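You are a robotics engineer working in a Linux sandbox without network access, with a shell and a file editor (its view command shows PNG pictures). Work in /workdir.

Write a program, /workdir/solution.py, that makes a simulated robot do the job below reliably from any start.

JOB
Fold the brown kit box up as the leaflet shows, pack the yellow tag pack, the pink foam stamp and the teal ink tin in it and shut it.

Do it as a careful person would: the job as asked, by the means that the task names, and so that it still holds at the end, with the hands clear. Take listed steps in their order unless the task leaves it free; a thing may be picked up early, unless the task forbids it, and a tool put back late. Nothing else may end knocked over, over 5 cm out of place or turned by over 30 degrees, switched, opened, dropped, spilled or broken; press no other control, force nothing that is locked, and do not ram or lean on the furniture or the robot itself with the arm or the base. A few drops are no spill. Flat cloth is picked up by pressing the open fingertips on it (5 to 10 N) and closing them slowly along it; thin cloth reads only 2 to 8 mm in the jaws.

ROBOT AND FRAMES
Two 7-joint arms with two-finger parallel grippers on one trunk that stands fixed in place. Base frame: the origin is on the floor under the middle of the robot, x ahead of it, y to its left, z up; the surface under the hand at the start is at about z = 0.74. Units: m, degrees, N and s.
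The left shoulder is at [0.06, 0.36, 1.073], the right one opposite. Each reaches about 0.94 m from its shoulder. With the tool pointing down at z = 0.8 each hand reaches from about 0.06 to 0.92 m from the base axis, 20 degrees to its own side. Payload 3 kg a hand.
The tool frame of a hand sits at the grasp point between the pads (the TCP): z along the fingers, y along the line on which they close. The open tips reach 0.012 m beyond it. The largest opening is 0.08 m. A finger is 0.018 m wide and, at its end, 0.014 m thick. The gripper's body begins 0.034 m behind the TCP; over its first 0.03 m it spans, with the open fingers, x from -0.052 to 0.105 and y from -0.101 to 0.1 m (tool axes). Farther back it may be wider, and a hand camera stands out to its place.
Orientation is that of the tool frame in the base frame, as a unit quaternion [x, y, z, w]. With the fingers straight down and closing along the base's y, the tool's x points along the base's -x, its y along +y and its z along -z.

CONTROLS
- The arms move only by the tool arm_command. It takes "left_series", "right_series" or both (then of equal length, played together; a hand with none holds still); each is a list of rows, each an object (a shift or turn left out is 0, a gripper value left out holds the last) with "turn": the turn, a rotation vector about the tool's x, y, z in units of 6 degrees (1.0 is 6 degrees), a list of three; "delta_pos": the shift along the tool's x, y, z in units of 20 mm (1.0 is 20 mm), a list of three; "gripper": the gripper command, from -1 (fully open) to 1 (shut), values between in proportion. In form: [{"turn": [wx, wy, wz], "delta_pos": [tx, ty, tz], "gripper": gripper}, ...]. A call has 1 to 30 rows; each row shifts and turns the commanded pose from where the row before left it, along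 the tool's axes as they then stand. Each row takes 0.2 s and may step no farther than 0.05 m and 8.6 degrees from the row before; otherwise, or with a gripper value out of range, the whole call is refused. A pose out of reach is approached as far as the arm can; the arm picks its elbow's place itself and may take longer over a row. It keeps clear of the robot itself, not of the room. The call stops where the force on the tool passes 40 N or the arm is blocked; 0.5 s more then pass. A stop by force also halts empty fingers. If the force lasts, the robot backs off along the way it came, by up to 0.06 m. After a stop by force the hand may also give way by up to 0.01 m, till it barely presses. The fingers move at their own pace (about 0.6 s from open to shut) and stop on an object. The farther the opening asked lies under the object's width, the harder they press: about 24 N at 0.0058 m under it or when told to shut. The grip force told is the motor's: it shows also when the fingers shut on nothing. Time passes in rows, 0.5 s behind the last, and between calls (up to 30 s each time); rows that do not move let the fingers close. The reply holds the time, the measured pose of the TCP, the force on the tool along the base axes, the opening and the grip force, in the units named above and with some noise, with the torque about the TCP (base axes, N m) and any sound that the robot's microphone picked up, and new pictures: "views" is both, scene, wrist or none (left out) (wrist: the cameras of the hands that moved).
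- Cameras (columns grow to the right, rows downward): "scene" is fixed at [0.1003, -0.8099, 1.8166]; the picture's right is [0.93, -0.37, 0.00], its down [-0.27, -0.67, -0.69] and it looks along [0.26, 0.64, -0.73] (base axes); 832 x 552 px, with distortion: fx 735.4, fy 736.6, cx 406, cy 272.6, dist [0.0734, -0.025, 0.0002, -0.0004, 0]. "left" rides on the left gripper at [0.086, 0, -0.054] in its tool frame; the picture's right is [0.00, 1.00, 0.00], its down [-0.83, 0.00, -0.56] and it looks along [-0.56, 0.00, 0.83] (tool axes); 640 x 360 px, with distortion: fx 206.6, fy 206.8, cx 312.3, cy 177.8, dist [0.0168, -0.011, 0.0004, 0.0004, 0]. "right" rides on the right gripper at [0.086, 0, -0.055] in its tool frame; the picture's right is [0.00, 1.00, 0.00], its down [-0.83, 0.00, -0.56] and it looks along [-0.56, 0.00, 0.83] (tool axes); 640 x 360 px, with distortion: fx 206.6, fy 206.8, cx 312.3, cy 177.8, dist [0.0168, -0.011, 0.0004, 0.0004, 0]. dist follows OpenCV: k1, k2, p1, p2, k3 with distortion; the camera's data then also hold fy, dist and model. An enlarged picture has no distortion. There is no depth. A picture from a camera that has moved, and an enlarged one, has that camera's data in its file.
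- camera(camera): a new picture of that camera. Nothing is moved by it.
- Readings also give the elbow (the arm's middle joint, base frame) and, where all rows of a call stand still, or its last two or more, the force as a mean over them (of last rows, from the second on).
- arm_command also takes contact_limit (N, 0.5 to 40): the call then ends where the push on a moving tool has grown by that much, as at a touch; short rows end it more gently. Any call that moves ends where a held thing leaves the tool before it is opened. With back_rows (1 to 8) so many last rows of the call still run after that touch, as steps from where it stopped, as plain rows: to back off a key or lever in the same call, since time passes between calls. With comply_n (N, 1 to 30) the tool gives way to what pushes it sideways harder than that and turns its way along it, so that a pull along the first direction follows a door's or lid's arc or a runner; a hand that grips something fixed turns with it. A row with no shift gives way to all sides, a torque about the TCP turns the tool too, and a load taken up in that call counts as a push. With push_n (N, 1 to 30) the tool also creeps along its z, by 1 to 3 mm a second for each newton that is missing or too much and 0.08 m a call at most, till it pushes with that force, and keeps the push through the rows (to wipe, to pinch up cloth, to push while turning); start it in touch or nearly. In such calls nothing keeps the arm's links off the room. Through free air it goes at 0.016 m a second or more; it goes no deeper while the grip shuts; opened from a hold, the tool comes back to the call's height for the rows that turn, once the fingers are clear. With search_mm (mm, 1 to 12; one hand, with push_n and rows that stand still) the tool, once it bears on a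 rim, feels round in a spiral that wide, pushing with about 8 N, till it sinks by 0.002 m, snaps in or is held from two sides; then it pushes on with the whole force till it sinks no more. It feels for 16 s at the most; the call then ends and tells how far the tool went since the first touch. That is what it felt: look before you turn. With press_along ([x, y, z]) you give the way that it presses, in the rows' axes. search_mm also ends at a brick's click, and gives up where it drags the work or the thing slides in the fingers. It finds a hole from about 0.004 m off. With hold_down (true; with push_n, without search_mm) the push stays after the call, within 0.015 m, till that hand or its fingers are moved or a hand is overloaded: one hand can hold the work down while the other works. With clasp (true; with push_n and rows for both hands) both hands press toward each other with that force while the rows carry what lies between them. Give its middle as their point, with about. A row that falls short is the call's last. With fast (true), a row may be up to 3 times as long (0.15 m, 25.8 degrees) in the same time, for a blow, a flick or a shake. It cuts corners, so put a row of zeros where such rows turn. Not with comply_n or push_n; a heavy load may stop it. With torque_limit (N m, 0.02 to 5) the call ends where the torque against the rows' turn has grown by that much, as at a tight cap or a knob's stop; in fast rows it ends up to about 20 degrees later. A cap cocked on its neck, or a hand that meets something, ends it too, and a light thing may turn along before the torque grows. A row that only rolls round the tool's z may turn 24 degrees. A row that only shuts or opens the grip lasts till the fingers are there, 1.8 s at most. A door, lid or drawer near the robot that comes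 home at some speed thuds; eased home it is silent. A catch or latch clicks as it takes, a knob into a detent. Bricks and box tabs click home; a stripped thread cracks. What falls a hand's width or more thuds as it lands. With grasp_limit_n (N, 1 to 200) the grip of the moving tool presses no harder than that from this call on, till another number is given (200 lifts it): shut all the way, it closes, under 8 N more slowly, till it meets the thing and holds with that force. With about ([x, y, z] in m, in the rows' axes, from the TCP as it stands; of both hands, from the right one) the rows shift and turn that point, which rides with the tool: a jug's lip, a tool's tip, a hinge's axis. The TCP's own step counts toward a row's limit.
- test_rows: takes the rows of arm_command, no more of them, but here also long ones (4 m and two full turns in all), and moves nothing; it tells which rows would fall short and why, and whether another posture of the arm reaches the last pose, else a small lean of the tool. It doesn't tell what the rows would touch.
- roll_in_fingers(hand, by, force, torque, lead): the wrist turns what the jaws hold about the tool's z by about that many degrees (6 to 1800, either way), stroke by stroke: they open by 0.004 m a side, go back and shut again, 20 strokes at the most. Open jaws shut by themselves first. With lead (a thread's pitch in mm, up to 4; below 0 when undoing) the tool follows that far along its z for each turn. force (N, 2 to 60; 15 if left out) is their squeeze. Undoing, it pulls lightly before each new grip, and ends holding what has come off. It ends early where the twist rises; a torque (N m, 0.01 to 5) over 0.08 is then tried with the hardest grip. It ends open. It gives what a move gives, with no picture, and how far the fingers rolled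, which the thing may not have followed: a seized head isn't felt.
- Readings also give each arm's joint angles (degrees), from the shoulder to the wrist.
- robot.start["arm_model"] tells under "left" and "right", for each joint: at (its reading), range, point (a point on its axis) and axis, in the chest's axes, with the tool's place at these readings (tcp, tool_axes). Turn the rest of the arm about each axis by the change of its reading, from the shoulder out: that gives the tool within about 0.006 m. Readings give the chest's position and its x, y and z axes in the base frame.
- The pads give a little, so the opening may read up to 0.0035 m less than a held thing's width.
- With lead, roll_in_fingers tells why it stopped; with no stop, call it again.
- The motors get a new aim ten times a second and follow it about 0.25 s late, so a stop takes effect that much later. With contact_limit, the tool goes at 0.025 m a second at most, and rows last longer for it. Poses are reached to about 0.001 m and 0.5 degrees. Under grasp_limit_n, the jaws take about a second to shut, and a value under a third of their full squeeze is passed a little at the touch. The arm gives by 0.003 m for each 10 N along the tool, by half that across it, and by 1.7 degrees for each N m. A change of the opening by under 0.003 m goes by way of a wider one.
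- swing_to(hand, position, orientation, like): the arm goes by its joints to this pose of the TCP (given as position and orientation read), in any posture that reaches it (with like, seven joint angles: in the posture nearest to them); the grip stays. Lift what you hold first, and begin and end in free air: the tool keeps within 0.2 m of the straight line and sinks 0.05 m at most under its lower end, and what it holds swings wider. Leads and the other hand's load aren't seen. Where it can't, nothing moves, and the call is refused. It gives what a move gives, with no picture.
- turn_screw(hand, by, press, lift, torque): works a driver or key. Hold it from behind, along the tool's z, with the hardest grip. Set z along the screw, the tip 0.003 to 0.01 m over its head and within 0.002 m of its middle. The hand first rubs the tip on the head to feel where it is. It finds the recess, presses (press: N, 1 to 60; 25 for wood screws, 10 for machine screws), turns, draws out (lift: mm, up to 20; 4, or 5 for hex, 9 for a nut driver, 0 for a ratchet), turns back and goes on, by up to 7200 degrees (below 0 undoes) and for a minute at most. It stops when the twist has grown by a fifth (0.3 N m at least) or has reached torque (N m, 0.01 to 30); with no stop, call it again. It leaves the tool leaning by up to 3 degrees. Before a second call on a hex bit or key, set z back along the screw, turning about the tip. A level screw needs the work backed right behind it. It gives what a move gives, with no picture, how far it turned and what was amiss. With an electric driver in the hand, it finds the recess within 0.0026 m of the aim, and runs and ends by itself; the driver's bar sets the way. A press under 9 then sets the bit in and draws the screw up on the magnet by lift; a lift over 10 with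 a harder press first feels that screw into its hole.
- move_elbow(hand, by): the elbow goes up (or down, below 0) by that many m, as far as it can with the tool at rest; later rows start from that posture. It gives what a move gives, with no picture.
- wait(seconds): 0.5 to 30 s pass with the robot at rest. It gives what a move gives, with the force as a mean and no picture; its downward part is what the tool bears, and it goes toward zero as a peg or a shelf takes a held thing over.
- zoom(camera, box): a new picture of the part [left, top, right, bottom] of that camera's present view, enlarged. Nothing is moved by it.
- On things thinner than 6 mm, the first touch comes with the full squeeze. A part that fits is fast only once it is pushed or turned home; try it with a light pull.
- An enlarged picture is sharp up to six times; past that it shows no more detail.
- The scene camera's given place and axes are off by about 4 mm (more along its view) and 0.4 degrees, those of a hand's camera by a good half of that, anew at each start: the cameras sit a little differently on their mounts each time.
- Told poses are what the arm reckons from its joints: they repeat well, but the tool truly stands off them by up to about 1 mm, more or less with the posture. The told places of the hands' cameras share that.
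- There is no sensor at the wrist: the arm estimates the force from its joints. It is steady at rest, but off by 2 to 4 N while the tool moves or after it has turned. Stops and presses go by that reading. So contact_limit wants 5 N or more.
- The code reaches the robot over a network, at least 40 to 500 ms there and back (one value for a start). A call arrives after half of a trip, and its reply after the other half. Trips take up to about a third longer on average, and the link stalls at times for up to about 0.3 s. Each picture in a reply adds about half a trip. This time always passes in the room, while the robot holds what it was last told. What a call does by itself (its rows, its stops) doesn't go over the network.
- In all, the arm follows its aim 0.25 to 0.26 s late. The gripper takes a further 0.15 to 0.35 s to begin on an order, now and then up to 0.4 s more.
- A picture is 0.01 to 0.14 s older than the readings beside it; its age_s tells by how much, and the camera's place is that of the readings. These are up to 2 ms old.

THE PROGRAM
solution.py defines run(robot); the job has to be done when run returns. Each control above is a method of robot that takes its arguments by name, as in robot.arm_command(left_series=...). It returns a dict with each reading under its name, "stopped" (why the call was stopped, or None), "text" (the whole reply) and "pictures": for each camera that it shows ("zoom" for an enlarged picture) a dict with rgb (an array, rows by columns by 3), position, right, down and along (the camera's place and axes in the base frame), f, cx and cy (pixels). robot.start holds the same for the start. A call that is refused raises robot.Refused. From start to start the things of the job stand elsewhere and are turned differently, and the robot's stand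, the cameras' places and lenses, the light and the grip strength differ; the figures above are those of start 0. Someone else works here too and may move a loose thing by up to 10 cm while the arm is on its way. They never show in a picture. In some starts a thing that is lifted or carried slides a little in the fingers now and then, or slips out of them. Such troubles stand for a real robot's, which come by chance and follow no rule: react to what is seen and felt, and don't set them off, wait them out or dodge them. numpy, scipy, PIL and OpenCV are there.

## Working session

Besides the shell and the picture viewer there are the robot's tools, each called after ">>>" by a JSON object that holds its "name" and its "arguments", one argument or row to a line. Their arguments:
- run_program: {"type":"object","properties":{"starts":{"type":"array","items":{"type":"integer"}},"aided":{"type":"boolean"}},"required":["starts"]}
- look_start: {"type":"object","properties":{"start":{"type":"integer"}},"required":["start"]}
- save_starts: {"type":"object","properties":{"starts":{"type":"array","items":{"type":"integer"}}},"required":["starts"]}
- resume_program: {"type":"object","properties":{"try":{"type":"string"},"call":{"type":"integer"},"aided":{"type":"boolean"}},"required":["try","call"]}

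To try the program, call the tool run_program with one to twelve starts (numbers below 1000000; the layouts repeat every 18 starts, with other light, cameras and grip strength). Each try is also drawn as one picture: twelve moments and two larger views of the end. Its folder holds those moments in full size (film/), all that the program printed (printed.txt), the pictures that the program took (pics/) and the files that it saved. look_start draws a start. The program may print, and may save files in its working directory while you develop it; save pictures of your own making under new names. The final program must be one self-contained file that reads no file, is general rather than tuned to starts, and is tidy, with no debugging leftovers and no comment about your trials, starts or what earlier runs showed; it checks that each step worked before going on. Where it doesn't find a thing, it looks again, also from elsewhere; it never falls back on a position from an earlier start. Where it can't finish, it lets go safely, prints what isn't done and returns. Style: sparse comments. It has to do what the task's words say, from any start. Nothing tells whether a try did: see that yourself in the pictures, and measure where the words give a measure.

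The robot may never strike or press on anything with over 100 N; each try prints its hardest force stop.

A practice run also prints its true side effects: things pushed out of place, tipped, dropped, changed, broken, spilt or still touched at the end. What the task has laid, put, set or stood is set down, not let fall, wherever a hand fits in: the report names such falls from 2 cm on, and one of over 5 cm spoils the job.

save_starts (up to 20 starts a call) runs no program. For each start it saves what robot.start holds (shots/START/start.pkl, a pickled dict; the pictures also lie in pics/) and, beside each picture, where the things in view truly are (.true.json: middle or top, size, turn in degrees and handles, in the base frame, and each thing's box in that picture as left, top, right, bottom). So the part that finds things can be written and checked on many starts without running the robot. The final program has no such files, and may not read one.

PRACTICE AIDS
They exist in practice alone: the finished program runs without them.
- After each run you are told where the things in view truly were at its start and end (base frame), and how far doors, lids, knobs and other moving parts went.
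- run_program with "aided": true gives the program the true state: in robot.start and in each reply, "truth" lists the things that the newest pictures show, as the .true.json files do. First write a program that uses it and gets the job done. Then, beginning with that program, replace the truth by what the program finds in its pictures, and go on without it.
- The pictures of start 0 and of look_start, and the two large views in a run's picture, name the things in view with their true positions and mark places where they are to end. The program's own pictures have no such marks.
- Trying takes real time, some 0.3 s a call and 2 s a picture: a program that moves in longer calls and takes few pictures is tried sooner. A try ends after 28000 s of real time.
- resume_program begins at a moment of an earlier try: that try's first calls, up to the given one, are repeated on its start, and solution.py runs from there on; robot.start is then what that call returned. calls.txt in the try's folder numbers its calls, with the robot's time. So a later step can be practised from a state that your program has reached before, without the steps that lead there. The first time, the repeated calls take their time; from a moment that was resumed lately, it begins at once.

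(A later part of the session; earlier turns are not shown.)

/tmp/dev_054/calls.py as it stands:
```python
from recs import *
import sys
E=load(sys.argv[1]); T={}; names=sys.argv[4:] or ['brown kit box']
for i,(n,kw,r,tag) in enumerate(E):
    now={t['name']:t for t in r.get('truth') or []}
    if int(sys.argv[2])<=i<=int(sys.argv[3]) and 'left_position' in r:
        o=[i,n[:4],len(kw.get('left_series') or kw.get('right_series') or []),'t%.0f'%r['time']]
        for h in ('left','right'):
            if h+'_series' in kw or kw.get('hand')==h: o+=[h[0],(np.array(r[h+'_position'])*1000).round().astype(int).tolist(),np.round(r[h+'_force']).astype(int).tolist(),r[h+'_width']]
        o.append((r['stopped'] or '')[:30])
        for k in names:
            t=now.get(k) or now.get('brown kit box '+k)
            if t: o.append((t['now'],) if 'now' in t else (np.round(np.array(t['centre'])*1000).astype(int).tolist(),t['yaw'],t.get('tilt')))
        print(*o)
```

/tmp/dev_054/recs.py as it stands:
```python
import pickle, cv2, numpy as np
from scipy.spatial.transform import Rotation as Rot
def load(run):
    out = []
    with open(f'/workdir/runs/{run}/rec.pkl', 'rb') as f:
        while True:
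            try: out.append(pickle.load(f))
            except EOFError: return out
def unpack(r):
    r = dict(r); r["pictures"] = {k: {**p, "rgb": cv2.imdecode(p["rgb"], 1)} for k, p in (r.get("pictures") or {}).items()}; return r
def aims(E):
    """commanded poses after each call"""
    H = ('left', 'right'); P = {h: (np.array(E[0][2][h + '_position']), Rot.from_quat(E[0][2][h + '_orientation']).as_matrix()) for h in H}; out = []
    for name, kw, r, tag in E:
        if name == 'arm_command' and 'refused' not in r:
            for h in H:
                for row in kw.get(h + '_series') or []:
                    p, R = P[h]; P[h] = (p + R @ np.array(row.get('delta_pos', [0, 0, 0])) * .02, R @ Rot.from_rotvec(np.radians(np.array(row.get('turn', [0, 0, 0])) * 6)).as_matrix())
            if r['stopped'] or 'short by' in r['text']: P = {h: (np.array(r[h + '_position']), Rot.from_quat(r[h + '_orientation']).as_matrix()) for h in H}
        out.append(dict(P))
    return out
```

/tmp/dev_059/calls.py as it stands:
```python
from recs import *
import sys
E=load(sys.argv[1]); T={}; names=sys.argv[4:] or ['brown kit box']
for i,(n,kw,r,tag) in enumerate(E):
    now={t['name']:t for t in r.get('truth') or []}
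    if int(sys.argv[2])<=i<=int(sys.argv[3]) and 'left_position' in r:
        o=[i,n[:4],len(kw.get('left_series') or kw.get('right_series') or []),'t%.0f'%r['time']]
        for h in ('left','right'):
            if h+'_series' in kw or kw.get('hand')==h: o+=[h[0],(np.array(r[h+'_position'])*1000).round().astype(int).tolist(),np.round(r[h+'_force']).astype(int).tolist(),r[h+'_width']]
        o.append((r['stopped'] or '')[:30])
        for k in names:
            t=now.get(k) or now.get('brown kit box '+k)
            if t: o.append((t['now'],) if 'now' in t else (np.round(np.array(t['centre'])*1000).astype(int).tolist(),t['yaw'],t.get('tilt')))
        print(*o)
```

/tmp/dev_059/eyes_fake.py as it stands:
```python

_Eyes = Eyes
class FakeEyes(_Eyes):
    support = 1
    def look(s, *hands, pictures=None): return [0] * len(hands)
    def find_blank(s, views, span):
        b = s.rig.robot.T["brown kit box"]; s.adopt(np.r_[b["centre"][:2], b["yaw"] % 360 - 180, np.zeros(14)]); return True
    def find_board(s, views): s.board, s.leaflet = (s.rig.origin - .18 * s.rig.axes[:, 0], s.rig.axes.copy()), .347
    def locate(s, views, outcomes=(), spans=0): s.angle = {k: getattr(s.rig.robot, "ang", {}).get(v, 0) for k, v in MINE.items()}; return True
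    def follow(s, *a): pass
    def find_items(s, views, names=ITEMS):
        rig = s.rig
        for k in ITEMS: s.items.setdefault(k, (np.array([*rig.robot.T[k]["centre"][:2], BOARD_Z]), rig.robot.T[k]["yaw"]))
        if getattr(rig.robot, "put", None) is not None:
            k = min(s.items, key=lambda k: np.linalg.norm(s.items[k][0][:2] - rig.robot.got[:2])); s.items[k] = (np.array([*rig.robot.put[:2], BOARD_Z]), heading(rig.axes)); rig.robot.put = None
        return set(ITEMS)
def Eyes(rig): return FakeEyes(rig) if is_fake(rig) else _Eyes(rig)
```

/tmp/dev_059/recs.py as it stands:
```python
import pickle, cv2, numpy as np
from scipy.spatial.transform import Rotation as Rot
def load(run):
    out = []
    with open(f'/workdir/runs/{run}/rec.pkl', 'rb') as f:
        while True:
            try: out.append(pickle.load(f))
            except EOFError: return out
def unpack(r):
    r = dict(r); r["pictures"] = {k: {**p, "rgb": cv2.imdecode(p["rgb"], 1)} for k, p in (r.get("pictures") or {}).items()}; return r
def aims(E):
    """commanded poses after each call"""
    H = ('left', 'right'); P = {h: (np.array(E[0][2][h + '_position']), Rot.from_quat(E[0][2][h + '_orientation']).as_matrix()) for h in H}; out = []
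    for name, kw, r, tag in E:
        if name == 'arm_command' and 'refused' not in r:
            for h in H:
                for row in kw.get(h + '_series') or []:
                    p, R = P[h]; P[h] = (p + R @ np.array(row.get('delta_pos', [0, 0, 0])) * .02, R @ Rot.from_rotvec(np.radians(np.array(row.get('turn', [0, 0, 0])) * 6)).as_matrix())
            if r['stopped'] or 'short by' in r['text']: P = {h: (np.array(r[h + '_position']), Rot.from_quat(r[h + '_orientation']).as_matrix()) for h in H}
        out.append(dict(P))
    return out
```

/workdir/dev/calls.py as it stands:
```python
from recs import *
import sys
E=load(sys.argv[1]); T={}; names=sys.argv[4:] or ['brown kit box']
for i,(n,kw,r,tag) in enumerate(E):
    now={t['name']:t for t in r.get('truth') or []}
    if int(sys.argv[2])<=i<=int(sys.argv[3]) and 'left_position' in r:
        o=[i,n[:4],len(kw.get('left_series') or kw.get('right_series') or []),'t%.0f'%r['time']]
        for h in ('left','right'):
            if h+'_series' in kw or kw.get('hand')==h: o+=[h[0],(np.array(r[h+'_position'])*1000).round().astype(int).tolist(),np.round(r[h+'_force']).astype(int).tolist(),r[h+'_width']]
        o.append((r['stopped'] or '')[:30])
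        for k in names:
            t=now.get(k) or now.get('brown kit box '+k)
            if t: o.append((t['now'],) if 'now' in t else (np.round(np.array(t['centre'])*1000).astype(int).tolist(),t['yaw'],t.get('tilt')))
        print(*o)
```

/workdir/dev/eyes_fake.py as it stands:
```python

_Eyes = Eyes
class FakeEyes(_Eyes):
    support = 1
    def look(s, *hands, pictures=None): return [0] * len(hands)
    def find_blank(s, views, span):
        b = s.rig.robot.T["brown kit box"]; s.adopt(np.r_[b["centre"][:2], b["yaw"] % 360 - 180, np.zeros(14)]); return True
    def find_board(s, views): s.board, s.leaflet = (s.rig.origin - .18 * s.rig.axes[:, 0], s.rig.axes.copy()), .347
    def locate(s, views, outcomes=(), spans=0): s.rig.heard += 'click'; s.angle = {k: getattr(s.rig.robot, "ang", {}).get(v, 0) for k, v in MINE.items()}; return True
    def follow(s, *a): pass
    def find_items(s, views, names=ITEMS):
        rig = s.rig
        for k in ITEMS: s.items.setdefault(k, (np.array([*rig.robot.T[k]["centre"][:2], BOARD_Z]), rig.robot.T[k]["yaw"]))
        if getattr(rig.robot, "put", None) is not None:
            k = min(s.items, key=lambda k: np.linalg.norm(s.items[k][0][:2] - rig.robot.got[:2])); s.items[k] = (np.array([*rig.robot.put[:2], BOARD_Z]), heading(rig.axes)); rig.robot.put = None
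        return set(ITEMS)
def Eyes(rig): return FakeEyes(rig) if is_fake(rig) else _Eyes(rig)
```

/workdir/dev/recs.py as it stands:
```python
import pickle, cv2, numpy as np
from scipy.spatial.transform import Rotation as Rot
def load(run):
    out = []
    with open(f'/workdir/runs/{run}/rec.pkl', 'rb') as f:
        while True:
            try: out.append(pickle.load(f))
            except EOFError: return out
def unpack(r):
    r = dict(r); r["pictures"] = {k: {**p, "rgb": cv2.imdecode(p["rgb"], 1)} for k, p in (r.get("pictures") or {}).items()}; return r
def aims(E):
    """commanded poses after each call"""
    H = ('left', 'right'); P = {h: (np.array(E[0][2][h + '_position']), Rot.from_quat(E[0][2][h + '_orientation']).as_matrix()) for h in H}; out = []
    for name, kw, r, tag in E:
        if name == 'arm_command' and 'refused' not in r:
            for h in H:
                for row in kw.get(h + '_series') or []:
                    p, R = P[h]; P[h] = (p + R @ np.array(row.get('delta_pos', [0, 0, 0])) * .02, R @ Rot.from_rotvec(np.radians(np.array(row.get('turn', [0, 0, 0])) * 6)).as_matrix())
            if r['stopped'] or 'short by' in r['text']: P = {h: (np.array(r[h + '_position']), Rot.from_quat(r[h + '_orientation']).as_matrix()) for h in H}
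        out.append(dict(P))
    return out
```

View /tmp/s.png

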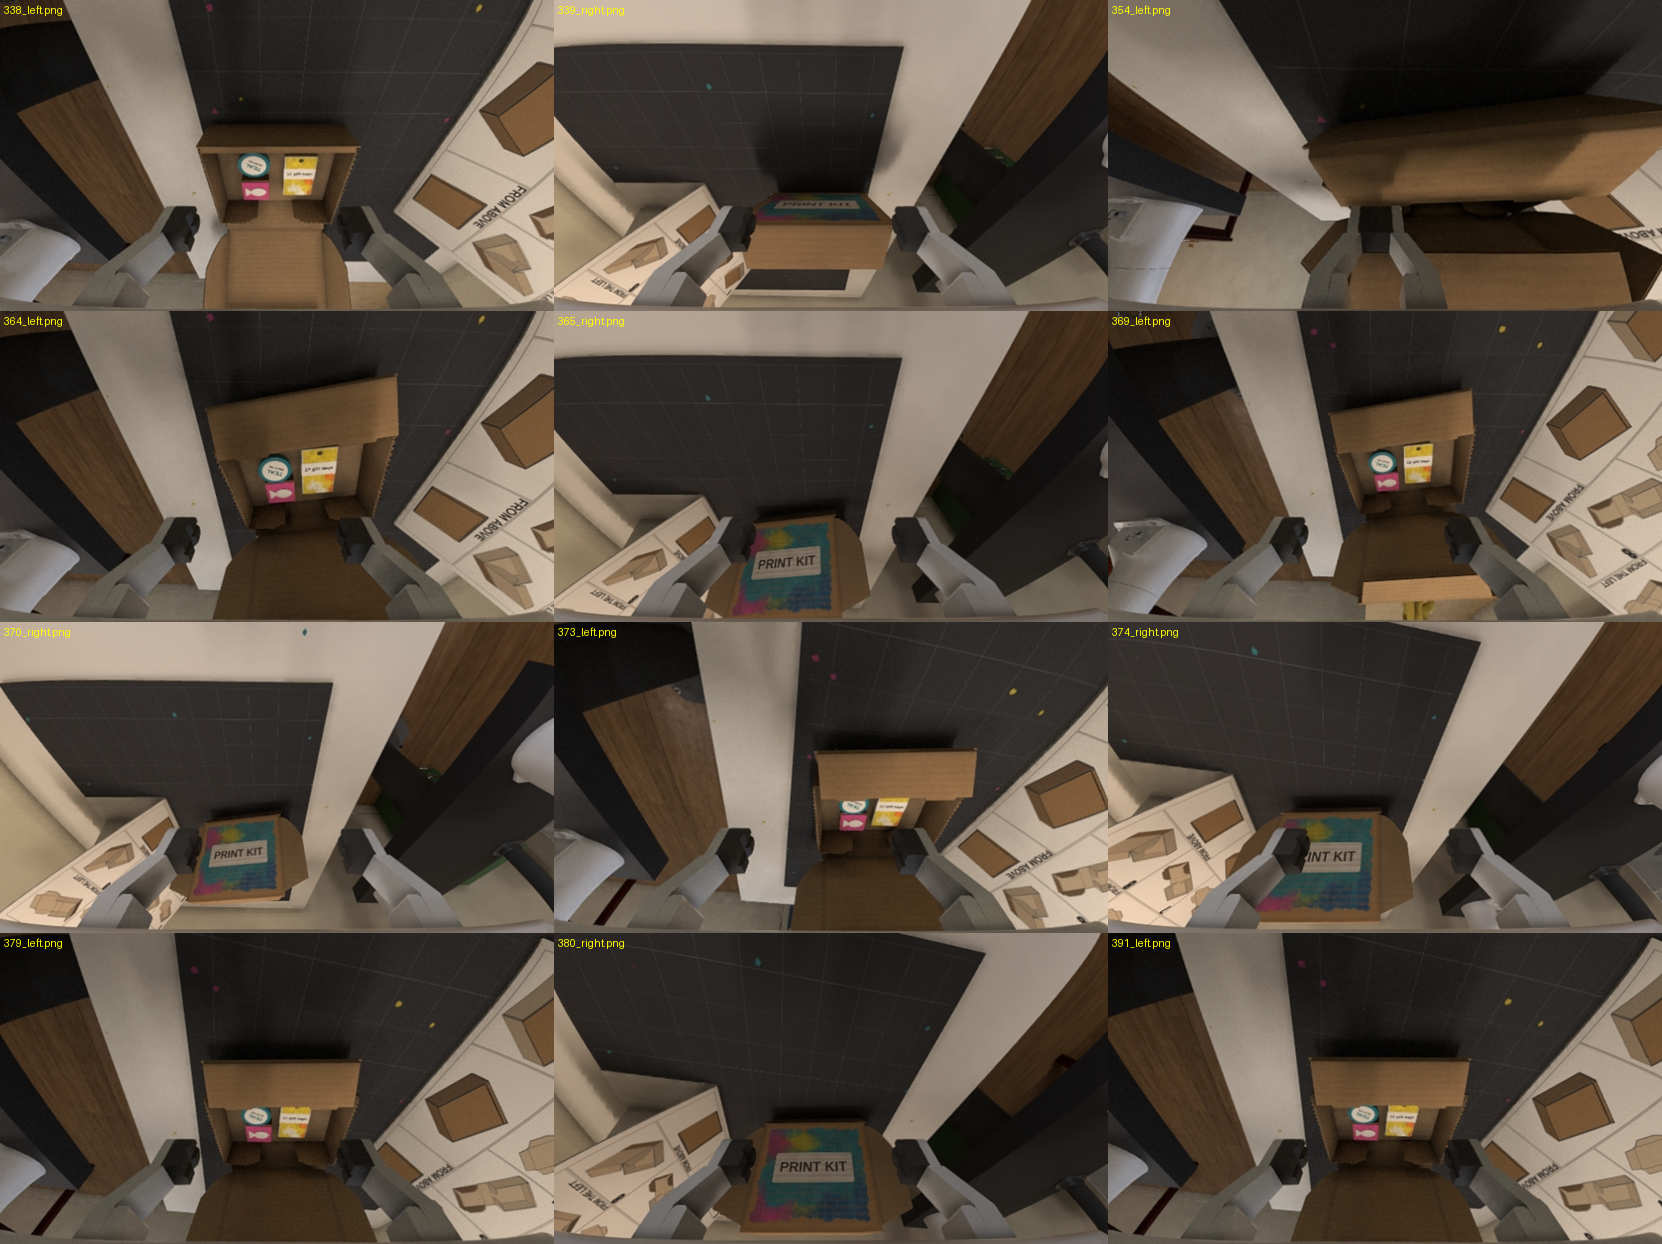

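```bash
cd /workdir/dev; cat mka.sh aid.py rec.py mkf.py lg.sh tl.sh x1.py; sed -n 290,310p ../runs/072_start212/calls.txt; sed -n 78,106p ../runs/072_start212/calls.txt | tr '\n' ';'; grep -n "" ../runs/072_start198/calls.txt | sed -n 78,112p | tr '\n' ';'
```

```text
#!/bin/bash
/workdir/dev/mk.sh a_base.py b_card.py c_steps.py d_pack.py f_eyes.py e_job.py aid.py eyes_fake.py "$@"

# ---- development aids
np.set_printoptions(precision=4, suppress=True, linewidth=200)
SHORT = {"left side": "Ls", "right side": "Rs", "left front ear": "Lfe", "right front ear": "Rfe", "front wall": "Fw", "wall top": "Wt", "inner wall": "Iw",
         "left back ear": "Lbe", "right back ear": "Rbe", "back wall": "Bw", "lid": "Lid", "left lid wing": "Lw", "right lid wing": "Rw", "lid flap": "Fl"}
MINE = {"far side": "Ls", "near side": "Rs", "far front ear": "Lfe", "near front ear": "Rfe", "front wall": "Fw", "wall top": "Wt", "inner wall": "Iw",
        "far back ear": "Lbe", "near back ear": "Rbe", "back wall": "Bw", "lid": "Lid", "far wing": "Lw", "near wing": "Rw", "flap": "Fl"}
AFTER = {"far side": dict(Ls=85), "near side": dict(Rs=85), "front ears": dict(Lfe=84, Rfe=84), "front wall": dict(Fw=90, Wt=90, Iw=90, Ls=90, Rs=90), "back ears": dict(Lbe=90, Rbe=90),
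         "far wing": dict(Lw=54), "near wing": dict(Rw=54), "flap": dict(Fl=42), "flap crease": dict(Fl=90), "back wall": dict(Bw=41, Lid=10), "shut": dict(Bw=90, Lid=90, Lw=88, Rw=88, Fl=90)}
def is_fake(rig): return getattr(rig.robot, "fake", False) is True
def true_angles(T): return {v: T["brown kit box " + k]["now"] for k, v in SHORT.items() if "brown kit box " + k in T}
def angles(r):
    T = {t["name"]: t for t in (r.get("truth") or [])}; b = T.get("brown kit box")
    return " ".join(f"{k}={v:.0f}" for k, v in true_angles(T).items()) + (f" box={b['centre'][:2]} yaw={b['yaw']}" if b else "")
def stage(rig, name, **ang):
    _TAG[0] = name
    if is_fake(rig): rig.robot.tag = name; rig.robot.rig = rig; rig.robot.ang = {**getattr(rig.robot, "ang", {}), **ang}
def log(rig, tag, names):
    if is_fake(rig): return
    T = rig.robot.T; A = true_angles(T); b = T.get("brown kit box"); o = [rig.robot.i, tag]
    if names is not None: o += [h[0] + str((rig.measured(h).tip * 1000).round().astype(int).tolist()).replace(" ", "") + "F" + str(rig.force(h).round().astype(int).tolist()).replace(" ", "") for h in HANDS]
    else: o.append("t=%.0f" % rig.reply["time"])
    o += [f"{k}={v:.0f}" for k, v in A.items() if (names is None and abs(v) > 2 and k not in ('Ls Rs Lfe Rfe Fw Wt Iw'.split() if A.get('Fw', 0) > 85 else [])) or (names and k in names.split())]
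    if b: o += ["d" + str((rig.axes.T @ (np.array(b["centre"]) - rig.origin) * 1000).round().astype(int).tolist()).replace(" ", ""), "%.0f" % ((b["yaw"] - heading(rig.axes)) % 360 - 180)]
    print(*o, "sw%d,%d" % (rig.swivel("left"), rig.swivel("right")))
def held(rig, name):
    if is_fake(rig) or name not in rig.robot.T: return ""
    p, R = rig.tcp("left"); t = rig.robot.T[name]
    return ((np.array(t["centre"]) - p - TIP * R[:, 2]) @ R * 1000).round(1), round((t["yaw"] - heading(R) + 45) % 90 - 45), t["tilt"]
def tstate(T):
    A = true_angles(T); b = T['brown kit box']; st = np.array([*b['centre'][:2], (b['yaw'] % 360) - 180] + [A.get(MINE[h], 0) for h in HINGES], float)
    name = {v: k for k, v in SHORT.items()}; ref = {}
    for i, h in enumerate(HINGES):
        t = T.get('brown kit box ' + name[MINE[h]]); p = PANELS[h]
        if t is not None and 'ear' not in h and 'wing' not in h: ref[i + 1] = (p.outward * p.crease, np.array(t['pivot']))
    def err(x):
        F = fold_up(np.r_[x, st[3:]]); return np.concatenate([(F[k][0] @ a + F[k][1] - b_)[:2] for k, (a, b_) in ref.items()] + [x[:2] - st[:2], [(x[2] - st[2]) * .001]])
    st[:3] = least_squares(err, st[:3], loss="soft_l1", f_scale=.001).x
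    return st
def pose_error(eyes):
    rig = eyes.rig
    if is_fake(rig): return ""
    s = eyes.state(); o = "sup%.2f" % eyes.support
    if "brown kit box" not in rig.robot.T: return o + " at%.3f,%.3f,%.1f " % tuple(s[:3]) + " ".join(f"{MINE[h]}={a:.0f}" for h, a in eyes.angle.items() if abs(a) > 4 and h not in eyes.fixed)
    t = tstate(rig.robot.T); d = s - t
    return o + " err%.1f,%.1f,%.1f " % (*(d[:2] @ rig.axes[:2, :2] * 1000), d[2]) + " ".join(f"{MINE[h]}:{t[3+k]:.0f}~{s[3+k]:.0f}" for k, h in enumerate(HINGES) if abs(d[3 + k]) > 5)
def item_error(eyes, name):
    if is_fake(eyes.rig): return ""
    t = eyes.rig.robot.T.get(name); (p, yaw), k = eyes.items[name], ITEMS[name].symmetry
    return "sc%.2f " % eyes.scores[name] + ("err%.0f,%.0f,%.0f,%.0f" % (*((p + ITEMS[name].height / 2 * EZ - t["centre"]) * 1000), (yaw - t["yaw"] + k / 2) % k - k / 2) if t else "at%.3f,%.3f" % tuple(p[:2]))

# ---- development harness: records every call; replays a recording up to the moment a resumed try begins
import pickle as _pk, builtins as _bi, os as _os, traceback as _tb
_LOG = []
_LAST = [""]
def print(*a, **k):
    _LAST[0] = " ".join(map(str, a))
    if not _LOG: _LOG.append(open("log.txt", "w"))
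    _bi.print(*a, file=_LOG[0], flush=True)
def _pack(r):
    r = dict(r); r["pictures"] = {k: {**p, "rgb": cv2.imencode(".png", p["rgb"], [cv2.IMWRITE_PNG_COMPRESSION, 1])[1]} for k, p in (r.get("pictures") or {}).items()}; return r
def _unpack(r):
    r = dict(r); r["pictures"] = {k: {**p, "rgb": cv2.imdecode(p["rgb"], 1)} for k, p in (r.get("pictures") or {}).items()}; return r
def _load(path):
    out = []
    with open(path, "rb") as f:
        while True:
            try: out.append(_pk.load(f))
            except EOFError: return out
class _Proxy:
    fake = False
    def __init__(s, robot):
        s.robot = robot; s.Refused = robot.Refused; s.f = open("rec.pkl", "wb"); s.old = []; s.i = 0; s.start = robot.start; s.T = {}
        if robot.start["time"] > 0:
            old = _load(f"/workdir/runs/{_FROM}/rec.pkl")
            k = min(range(len(old)), key=lambda i: abs(old[i][2].get("time", -9) - robot.start["time"]))
            s.old = old[:k + 1]; s.start = _unpack(old[0][2]); _bi.print("replaying", k, "calls")
        s.keep(("start", {}, s.old[0][2] if s.old else _pack(s.start), None))
    def keep(s, e):
        _pk.dump(e, s.f); s.f.flush()
        for t in e[2].get("truth") or []: s.T[t["name"]] = t
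    def __getattr__(s, name):
        def call(**kw):
            s.i += 1
            if s.i < len(s.old):
                e = s.old[s.i]
                if e[0] != name: raise SystemError(f"replay: call {s.i} was {e[0]}, now {name}")
                s.keep(e)
                if "refused" in e[2]: raise s.Refused(e[2]["refused"])
                return _unpack(e[2])
            if s.i == len(s.old): print("---- live from call", s.i)
            try: r = getattr(s.robot, name)(**kw)
            except s.Refused as e:
                s.keep((name, kw, {"refused": str(e)}, _TAG[0])); raise
            s.keep((name, kw, _pack(r), _TAG[0])); return r
        return call
_TAG = [None]
_run = run
def run(robot):
    if getattr(robot, "fake", False) is True: return _run(robot)
    P = _Proxy(robot)
    try: _run(P)
    except Exception as e:
        print(_tb.format_exc()); _bi.print("FAILED", repr(e)[:200])
    _bi.print("END", _LAST[0][:90], _TAG[0], "call", P.i, angles({"truth": list(P.T.values())}))
import re, py_compile
src = "".join(open(f).read() for f in "a_base.py b_card.py c_steps.py d_pack.py f_eyes.py e_job.py".split())
src = "".join(l for l in src.splitlines(True) if not l.rstrip().endswith("#D"))
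src = re.sub(r', \*\*\(\{"deg".*else \{\}\)\)', ")", src)
src = re.sub(r"\n{4,}", "\n\n\n", src)
open("../solution.py", "w").write(src); py_compile.compile("../solution.py", doraise=True)
print(len(src.splitlines()), "lines", len(src), "chars")
#!/bin/bash
# unusual lines of the logs
for d in "$@"; do echo "--- $d"; grep -E "MISS|^[a-zA-Z ]*: |Hitch|Error|followed|== (begin|shut)" /workdir/runs/$d/log.txt | sed -E 's/ \(the readings.*//; s/; the commanded.*//; s/ (l\[|t=).*//' | cut -c1-150; grep -E " == " /workdir/runs/$d/log.txt | sed -E 's/^[0-9]+ == //; s/ sup.*//' | uniq -c | awk '$1>1{printf "%s %s%s x%d; ", $2,$3,$4,$1}'; grep -oE "sup0\.[0-9]+" /workdir/runs/$d/log.txt | sort | head -2 | tr '\n' ' '; echo; done
#!/bin/bash
d=$(ls -d /workdir/runs/* | tail -1); echo $d; sed -n '/live from/,$p' $d/log.txt | grep -vE "^(elbow|low|again|item)|^[0-9]+ (up|squeezed|58|rel|followed|tuck|77|home|== pack)|^fallen.*x" | sed -E 's/ \(the readings.*//; s/; the commanded.*//' | cut -c1-130 | grep -v "^plan" | awk '/^fallen/{f=$0;next}{if(f)print f;f="";print}'

def _crease(self):
    self.hold_side("left", -1, 0.05, 15)
    for lean, dy, slide in [(8, 0, 0), (8, .002, 0), (8, -.002, 0), (8, 0, 1), (8, .002, 1), (25, 0, 0), (-8, 0, 0), (-8, .002, 0), (-8, -.002, 0), (-8, .002, 1), (0, 0, 1), (0, .003, 1), (0, -.003, 1), (8, 0, 0)]:
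        def behind(angle, gap=0.0):
            return moved(behind_end(-0.052, FLAP_Y, FLAP, angle, gap, deep=np.interp(angle, (42, 85), (0.006, 0.014)) if slide else 0.009, inset=0.014 if slide else 0.011, lean=lean), dy=dy)
        self.go(right=[above(behind(35, 0.014), 0.06), behind(35, 0.014)])
        self.go(right=[behind(a) for a in arc(35, 85)], step=0.008)
        log(self.rig, f"{lean} {dy} {slide}", "Bw Lid Fl")
        self.go(right=[behind(a) for a in arc(85, 45, 12)] + [behind(35, 0.015)], step=0.02)
    raise SystemError("done")
Folder.crease_flap = _crease
290 538.9 s arm_command
291 540.4 s arm_command
292 541.3 s arm_command
293 542.8 s arm_command
294 543.0 s camera
295 543.3 s camera
296 547.3 s arm_command
297 549.2 s arm_command
298 553.3 s arm_command
299 557.0 s wait
300 558.1 s arm_command
301 560.0 s arm_command
302 563.4 s arm_command
303 566.2 s arm_command
304 570.1 s arm_command
305 572.6 s arm_command
306 573.9 s move_elbow
307 577.2 s arm_command
308 577.4 s camera
309 579.6 s arm_command
310 581.3 s arm_command
78 149.6 s camera;79 153.2 s arm_command;80 154.5 s move_elbow;81 155.6 s arm_command;82 157.6 s arm_command;83 158.5 s arm_command;84 161.6 s arm_command;85 164.2 s arm_command;86 165.8 s arm_command;87 169.0 s arm_command;88 171.7 s arm_command;89 174.6 s arm_command;90 176.1 s arm_command;91 179.4 s arm_command;92 184.9 s arm_command;93 186.8 s arm_command;94 188.3 s arm_command;95 191.2 s arm_command;96 192.7 s arm_command;97 193.6 s arm_command;98 195.1 s arm_command;99 196.6 s arm_command;100 198.7 s arm_command;101 199.8 s arm_command;102 200.8 s arm_command;103 204.1 s arm_command;104 205.4 s move_elbow;105 205.7 s camera;106 205.9 s camera;78:78 126.9 s camera;79:79 131.0 s arm_command;80:80 133.7 s arm_command;81:81 138.8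 s arm_command;82:82 142.7 s arm_command;83:83 148.5 s wait;84:84 150.7 s arm_command;85:85 152.2 s arm_command;86:86 153.2 s arm_command;87:87 154.5 s arm_command;88:88 156.9 s arm_command;89:89 158.2 s move_elbow;90:90 158.4 s camera;91:91 158.8 s camera;92:92 162.4 s arm_command;93:93 163.6 s arm_command;94:94 165.2 s arm_command;95:95 166.1 s arm_command;96:96 167.2 s arm_command;97:97 168.6 s arm_command;98:98 169.6 s arm_command;99:99 171.1 s arm_command;100:100 172.3 s arm_command;101:101 173.3 s arm_command;102:102 175.3 s arm_command;103:103 175.6 s camera;104:104 176.0 s camera;105:105 178.5 s arm_command;106:106 179.8 s arm_command;107:107 181.9 s arm_command;108:108 182.8 s arm_command;109:109 185.2 s arm_command;110:110 190.0 s arm_command;111:111 194.7 s wait;112:112 197.3 s arm_command;
```

```bash
cd /workdir/dev; ./mka.sh; wc -l ../solution.py
```

```text
1660 ../solution.py
```

>>> {"name": "run_program", "arguments": {
  "starts": [212],
  "aided": true
}}

```text
start 212: the program ran to its end; ended at 614 s after 320 calls; force stops 0; side effects: none; picture: runs/073_start212/film.png
truly, at the start (base frame, m): brown kit box middle [0.689, 0.049, 0.747], turned -177.0 degrees; yellow tag pack middle [0.684, 0.384, 0.755], turned 67.0 degrees; brown kit box inside top [0.689, 0.048, 0.749], turned -177.0 degrees; pink foam stamp middle [0.622, 0.469, 0.756], turned 36.0 degrees; teal ink tin middle [0.804, 0.265, 0.756], turned 174.0 degrees; brown kit box right back ear middle [0.576, -0.064, 0.747], turned to 0.0 degrees (shut 90.0, open 0.0); brown kit box right side middle [0.571, 0.044, 0.747], turned to 0.0 degrees (shut 90.0, open 0.0); brown kit box right lid wing middle [0.592, -0.17, 0.747], turned to 0.0 degrees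 (shut 90.0, open 0.0); brown kit box right front ear middle [0.566, 0.151, 0.747], turned to -0.0 degrees (shut 90.0, open 0.0); brown kit box back wall middle [0.694, -0.059, 0.747], turned to -0.0 degrees (shut 90.0, open 0.0); brown kit box inner wall middle [0.681, 0.217, 0.747], turned to -0.0 degrees (shut 90.0, open 0.0)
truly, at the end (base frame, m): brown kit box wall top middle [0.615, 0.007, 0.801], turned to 81.4 degrees (shut 90.0, open 0.0); brown kit box front wall middle [0.614, 0.011, 0.774], turned to 89.5 degrees (shut 90.0, open 0.0); brown kit box inner wall middle [0.615, 0.003, 0.775], turned to 97.8 degrees (shut 90.0, open 0.0); brown kit box lid middle [0.621, -0.076, 0.798], turned to 91.5 degrees (shut 90.0, open 0.0); brown kit box right side middle [0.529, -0.078, 0.774], turned to 89.9 degrees (shut 90.0, open 0.0); brown kit box left side middle [0.712, -0.064, 0.774], turned to 89.8 degrees (shut 90.0, open 0.0); brown kit box back wall middle [0.626, -0.152, 0.774], turned to 90.5 degrees (shut 90.0, open 0.0); black work board middle [0.781, 0.032, 0.743], turned -87.0 degrees; leaflet middle [0.952, 0.04, 0.879], turned -87.0 degrees; yellow t-shirt middle [0.801, -0.739, 0.773], its own corners (two of the hem, then the upper outer ends) [[0.891, -0.708, 0.75], [0.809, -0.701, 0.741], [0.73, -0.669, 0.745], [0.837, -0.825, 0.741]], the middle of its top edge [0.72, -0.777, 0.754], 20% lying open
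truly, parts that move: brown kit box right back ear turns from 90 (shut) to 0 (open) degrees: 0 at the start, -27.9 to 158.1 on the way, 91.5 at the end; brown kit box right side turns from 90 (shut) to 0 (open) degrees: 0 at the start, -3.5 to 146.8 on the way, 89.9 at the end; brown kit box right lid wing turns from 90 (shut) to 0 (open) degrees: 0 at the start, -6.7 to 108.7 on the way, 88.1 at the end; brown kit box right front ear turns from 90 (shut) to 0 (open) degrees: -0 at the start, -27.9 to 147.9 on the way, 89.6 at the end; brown kit box back wall turns from 90 (shut) to 0 (open) degrees: -0 at the start, -5.3 to 90.5 on the way, 90.5 at the end; brown kit box inner wall turns from 90 (shut) to 0 (open) degrees: -0 at the start, -0 to 102.2 on the way, 97.8 at the end; brown kit box front wall turns from 90 (shut) to 0 (open) degrees: -0 at the start, -0 to 90.6 on the way, 89.5 at the end; brown kit box lid turns from 90 (shut) to 0 (open) degrees: 0 at the start, -3.2 to 91.5 on the way, 91.5 at the end
END The box is folded, packed and shut. shut> call 320 Ls=90 Rs=90 Lfe=90 Rfe=90 Fw=90 Wt=81 Iw=98 Lbe=92 Rbe=92 Bw=90 Lid=92 Lw=88 Rw=88 Fl=92 box=[0.62, -0.071] yaw=-176.0
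```

```bash
cd /workdir/runs/073_start212; sed -n '/ over /,/== front wall/p' log.txt | cut -c1-200; tail -16 log.txt | cut -c1-200; cd /workdir/dev; python3 calls.py 073_start212 290 320 "front wall" "brown kit box" | cut -c1-220
```

```text
90 over l[-50,67,62]F[-1,3,2] r[92,-40,30]F[-3,-2,7] Lfe=91 Rfe=98 Fw=91 Wt=57 Iw=11 d[0,-2,1] 1 sw6,31
91 down l[-51,77,15]F[-1,-4,1] r[93,-39,30]F[-1,2,7] Lfe=90 Rfe=91 Fw=90 Wt=98 Iw=52 d[2,2,1] -1 sw-4,31
92 squeeze 0.0156  l[-50,80,15]F[-5,3,8] r[93,-39,30]F[1,0,6] Fw=90 Wt=72 Iw=99 d[3,3,1] -2 sw-4,31
93 rock 0.0092  l[-51,80,14]F[-2,4,3] r[94,-40,30]F[1,0,6] Fw=90 Wt=78 Iw=102 d[3,0,1] -1 sw-4,31
95 palm 0.0094 heard: click, click l[-50,79,10]F[-6,6,22] r[94,-40,30]F[1,1,5] Fw=90 Wt=81 Iw=100 d[3,0,1] -1 sw-4,31
96 firm 0.0092 heard: click, click l[-50,79,10]F[-3,3,6] r[94,-40,30]F[0,1,5] Fw=90 Wt=81 Iw=100 d[3,0,1] -1 sw-4,31
elbow right 18 36 [-53.  39.  69.]
107 == front wall sup0.81 err0.1,0.7,0.1  t=211 Lbe=-12 Rbe=-12 d[0,0,1] -1 sw2,35
again sc0.81 err-0,1,0,-4 [ 1. -0.  0.]
low [-3. -0. -2.]
item teal ink tin sc0.86 err-0,1,0,2 [-33.  26.   3.]
296 == pack sup0.80 err-0.4,1.0,-0.0 Fl:92~98 t=558 Lbe=92 Rbe=92 Bw=42 Lid=11 Lw=52 Rw=54 Fl=92 d[1,0,1] 0 sw4,37
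299 up l[-49,73,57]F[-7,4,19] r[72,-9,143]F[-2,0,0] Bw=42 Lid=36 Lw=52 Rw=54 d[1,-1,1] 0 sw11,65
304 squeezed l[-92,-17,147]F[-11,3,-5] r[44,-24,150]F[8,0,-1] Bw=88 Lid=29 Lw=109 Rw=104 d[1,1,2] 0 sw-14,66
305 58 l[-90,23,92]F[-6,3,-4] r[43,19,106]F[4,1,0] Bw=88 Lid=56 Lw=108 Rw=109 d[0,0,1] 0 sw-15,53
306 rel l[-130,22,94]F[-1,3,-4] r[60,12,123]F[-1,2,0] Bw=88 Lid=57 Lw=88 Rw=88 d[2,1,1] 0 sw-16,45
elbow right 45 37 [-25.  50.  52.]
309 followed sup0.78 err-0.6,0.1,0.2  l[-35,110,77]F[-2,3,-1] r[60,10,104]F[-1,4,3] Bw=88 Lid=65 Lw=88 Rw=88 Fl=92 d[1,0,1] -0 sw14,33
311 tuck l[-35,70,74]F[-2,2,0] r[61,12,104]F[-1,1,1] Lid=65 Lw=88 Rw=88 Fl=110 d[1,0,1] -0 sw14,34
312 77 l[-34,75,62]F[-2,4,0] r[61,19,84]F[-2,1,2] Lid=76 Lw=88 Rw=88 Fl=110 d[1,0,1] -0 sw15,34
314 home l[-34,134,102]F[0,2,-2] r[60,22,59]F[0,2,3] Bw=90 Lid=92 Lw=88 Rw=88 Fl=92 d[1,1,1] -0 sw12,34
elbow right 19 37 [-71.  37.  75.]
320 == shut sup0.63 err0.3,0.5,0.2  t=614 Lbe=92 Rbe=92 Bw=90 Lid=92 Lw=88 Rw=88 Fl=92 d[0,0,1] -0 sw3,36
The box is folded, packed and shut.
290 arm_ 2 t552 l [584, -50, 768] [-2, 0, -2] 0.0458  (89.5,) ([619, -74, 747], -176.0, 0)
291 arm_ 4 t554 l [584, -50, 768] [-2, 0, -2] 0.0548  (89.5,) ([619, -74, 747], -176.0, 0)
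292 arm_ 4 t556 l [583, -50, 847] [0, 1, -3] 0.0548  (89.5,) ([619, -74, 747], -176.0, 0)
293 arm_ 1 t556 l [583, -50, 847] [-1, 1, -1] 0.0548 r [627, -375, 958] [-1, 2, 0] 0.0796  (89.5,) ([619, -74, 747], -176.0, 0)
294 arm_ 4 t558 l [602, 36, 918] [-1, 1, -2] 0.08 r [627, -374, 958] [-1, 2, -2] 0.0796  (89.5,) ([619, -74, 747], -176.0, 0)
297 arm_ 10 t562 l [564, 2, 824] [-2, 2, 0] 0.0 r [707, -309, 830] [-1, -1, 2] 0.0796  (89.5,) ([619, -74, 747], -176.0, 0)
298 arm_ 6 t564 l [564, 0, 815] [-7, 4, 19] 0.0  (90.5,) ([619, -74, 747], -176.0, 0)
299 arm_ 17 t569 r [694, -87, 897] [-2, 0, 0] 0.0796  (90.5,) ([619, -75, 747], -176.0, 0)
300 wait 0 t573  (90.5,) ([619, -75, 747], -176.0, 0)
301 arm_ 2 t574 r [695, -105, 907] [0, 0, 1] 0.0796  (90.5,) ([619, -75, 747], -176.0, 0)
302 arm_ 6 t576 l [564, 2, 821] [-3, 2, 0] 0.0  (89.5,) ([619, -75, 747], -176.0, 0)
303 arm_ 13 t579 l [494, -106, 910] [-3, 4, -3] 0.0  ([619, -75, 747], -176.0, 0)
304 arm_ 10 t582 l [523, -96, 904] [-11, 2, -5] 0.0 r [669, -104, 904] [8, 1, -1] 0.08  ([619, -73, 748], -176.0, 0)
305 arm_ 16 t586 l [523, -56, 850] [-6, 3, -4] 0.0 r [664, -57, 863] [4, 2, 0] 0.08  (89.5,) ([618, -74, 747], -176.0, 0)
306 arm_ 9 t588 l [482, -59, 851] [-1, 3, -4] 0.0 r [677, -63, 880] [-2, 2, 0] 0.0796  ([620, -73, 747], -176.0, 0)
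307 move 0 t590 r [677, -63, 880] [0, 2, 2] 0.0796  ([620, -72, 747], -176.0, 0)
308 arm_ 13 t594 l [576, 41, 834] [-2, 2, -1] 0.0 r [677, -62, 862] [-1, 4, 3] 0.0796  (89.5,) ([620, -72, 747], -176.0, 0)
310 arm_ 1 t596 l [577, 21, 834] [-2, 2, -2] 0.0 r [678, -60, 862] [-1, 0, 1] 0.0796  (89.5,) ([620, -72, 747], -176.0, 0)
311 arm_ 5 t598 l [579, 1, 831] [-2, 2, 0] 0.0  (89.5,) ([620, -72, 747], -176.0, 0)
312 arm_ 8 t600 l [579, 6, 819] [-2, 3, 0] 0.0 r [678, -52, 841] [-2, 1, 2] 0.0798  (89.5,) ([620, -72, 747], -176.0, 0)
313 arm_ 3 t602 l [575, 65, 859] [0, 0, -1] 0.0  (89.5,) ([620, -72, 747], -176.0, 0)
314 arm_ 23 t607 r [677, -50, 817] [0, 2, 3] 0.0796  (89.5,) ([620, -71, 747], -176.0, 0)
315 arm_ 5 t609 r [677, -49, 836] [-2, 3, 0] 0.0796  (89.5,) ([620, -71, 747], -176.0, 0)
316 arm_ 1 t610 l [575, 65, 859] [-1, 0, -1] 0.0 r [677, -49, 843] [1, 1, 0] 0.0796  (89.5,) ([620, -71, 747], -176.0, 0)
317 arm_ 10 t612 l [602, 36, 917] [-2, 0, 0] 0.08 r [631, -374, 959] [-2, 2, 0] 0.0796  (89.5,) ([620, -71, 747], -176.0, 0)
318 move 0 t614 r [631, -374, 958] [1, 1, 0] 0.0796  (89.5,) ([620, -71, 747], -176.0, 0)
```

```bash
cd /workdir/dev; cat mk.sh vlib.py | head -70; cat ../runs/072_start212/pics/338_left.json; echo; cat eyes_fake.py
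```

```text
#!/bin/bash
# FROM=048_start3 mk.sh files...
cd /workdir/dev; (cat "$@"; echo "_FROM = '$FROM'"; cat rec.py) > ../solution.py; python3 -m py_compile ../solution.py
"""vision bench helpers"""
import os, sys, pickle, json, glob, time
from recs import load, unpack
src = "".join(open('/workdir/dev/' + f).read() for f in ("a_base.py", "b_card.py", "c_steps.py", "d_pack.py", "f_eyes.py", "aid.py"))
exec(compile(src, "all", "exec"))
def true_state(T):
    A = true_angles(T); b = T['brown kit box']; st = np.array([*b['centre'][:2], (b['yaw'] % 360) - 180] + [A.get(MINE[h], 0) for h in HINGES], float)
    name = {v: k for k, v in SHORT.items()}; ref = {}
    for i, h in enumerate(HINGES):
        t = T.get('brown kit box ' + name[MINE[h]]); p = PANELS[h]
        if t is None or 'ear' in h or 'wing' in h: continue
        ref[i + 1] = (p.outward * p.crease, np.array(t['pivot']))
    def err(x):
        F = fold_up(np.r_[x, st[3:]]); return np.concatenate([(F[k][0] @ a + F[k][1] - b_)[:2] for k, (a, b_) in ref.items()] + [x[:2] - st[:2], [(x[2] - st[2]) * .001]])
    st[:3] = least_squares(err, st[:3]).x
    return st
def surveys(run):
    E = load(run); out = []; T = {}; R = {}
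    for i, (n, kw, r, tag) in enumerate(E):
        R.update(r)
        for t in r.get('truth') or []: T[t['name']] = t
        if r.get('pictures'): out.append((i, tag, unpack(dict(R)), dict(T)))
    return out
def views_of(r, mounts, hands=HANDS, o=(.6, 0, .746)): return [View(r['pictures'][h], h, r[h + '_width'], mounts, np.array(o)) for h in hands if h in r['pictures']]
def draw(view, state, match=None, z=2):
    im = cv2.resize(view.rgb.clip(0, 255).astype(np.uint8), None, fx=z, fy=z, interpolation=cv2.INTER_CUBIC); F = fold_up(state)
    im[cv2.resize(view.free.astype(np.uint8), None, fx=z, fy=z) == 0] //= 2
    P = lambda p: tuple(np.int32((np.array(p) + .5) * z * 16 - 8).tolist())
    for part, (R, t) in zip(PANELS.values(), F):
        uv = view.project(np.pad(part.outline, ((0, 0), (0, 1))) @ R.T + t).clip(-3000, 3000)
        for a, b in zip(uv, np.roll(uv, -1, 0)): cv2.line(im, P(a), P(b), (0, 160, 255), 1, cv2.LINE_AA, 4)
    if match is not None and len(match[0]):
        index, points, across, target, _, w = match; Rs, ts = map(np.array, zip(*F)); px = view.project(np.einsum("nij,nj->ni", Rs[index], points) + ts[index])
        e = target - (px * across).sum(1)
        for p, a, d, ww in zip(px, across, e, w): cv2.circle(im, P(p + a * d * (ww > 0)), 24, (255, 255, 0) if ww == 0 else (0, 255, 0) if abs(d) < 1.2 else (255, 0, 0), -1, cv2.LINE_AA, 4)
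    return im
def save(ims, cols=1, path='/tmp/s.png'):
    ims = list(ims) + [ims[0] * 0] * (-len(ims) % cols)
    cv2.imwrite(path, np.vstack([np.hstack(ims[i:i + cols]) for i in range(0, len(ims), cols)])[..., ::-1])
def shot(n):
    S = pickle.load(open(f'/workdir/shots/{n}/start.pkl', 'rb')); T = {}
    for f in glob.glob(f'/workdir/shots/{n}/pics/*.true.json'):
        for t in json.load(open(f))['things']: T[t['name']] = t
    return S, T
FLAT = np.r_[.02, .02, 5, np.full(14, .5)]

class R0:
    def __init__(s): s.origin = np.array([.62, 0, BOARD_Z]); s.axes = np.eye(3)
{"position": [0.6004, 0.125, 0.9673], "right": [0.9985, 0.054, 0.0023], "down": [0.0417, -0.7947, 0.6056], "along": [0.0345, -0.6046, -0.7958], "f": 206.6, "cx": 312.3, "cy": 177.8, "fy": 206.8, "dist": [0.0168, -0.011, 0.0004, 0.0004, 0], "model": "radial", "age_s": 0.043}

_Eyes = Eyes
class FakeEyes(_Eyes):
    support = 1
    def look(s, *hands, pictures=None): return [0] * len(hands)
    def find_blank(s, views, span):
        b = s.rig.robot.T["brown kit box"]; s.adopt(np.r_[b["centre"][:2], b["yaw"] % 360 - 180, np.zeros(14)]); return True
    def find_board(s, views): s.board, s.leaflet = (s.rig.origin - .18 * s.rig.axes[:, 0], s.rig.axes.copy()), .347
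    def locate(s, views, outcomes=(), spans=0): s.rig.heard += 'click'; s.angle = {k: getattr(s.rig.robot, "ang", {}).get(v, 0) for k, v in MINE.items()}; return True
    def follow(s, *a): pass
    def find_items(s, views, names=ITEMS):
        rig = s.rig
        for k in ITEMS: s.items.setdefault(k, (np.array([*rig.robot.T[k]["centre"][:2], BOARD_Z]), rig.robot.T[k]["yaw"]))
        if getattr(rig.robot, "put", None) is not None:
            k = min(s.items, key=lambda k: np.linalg.norm(s.items[k][0][:2] - rig.robot.got[:2])); s.items[k] = (np.array([*rig.robot.put[:2], BOARD_Z]), heading(rig.axes)); rig.robot.put = None
        return set(ITEMS)
def Eyes(rig): return FakeEyes(rig) if is_fake(rig) else _Eyes(rig)
```

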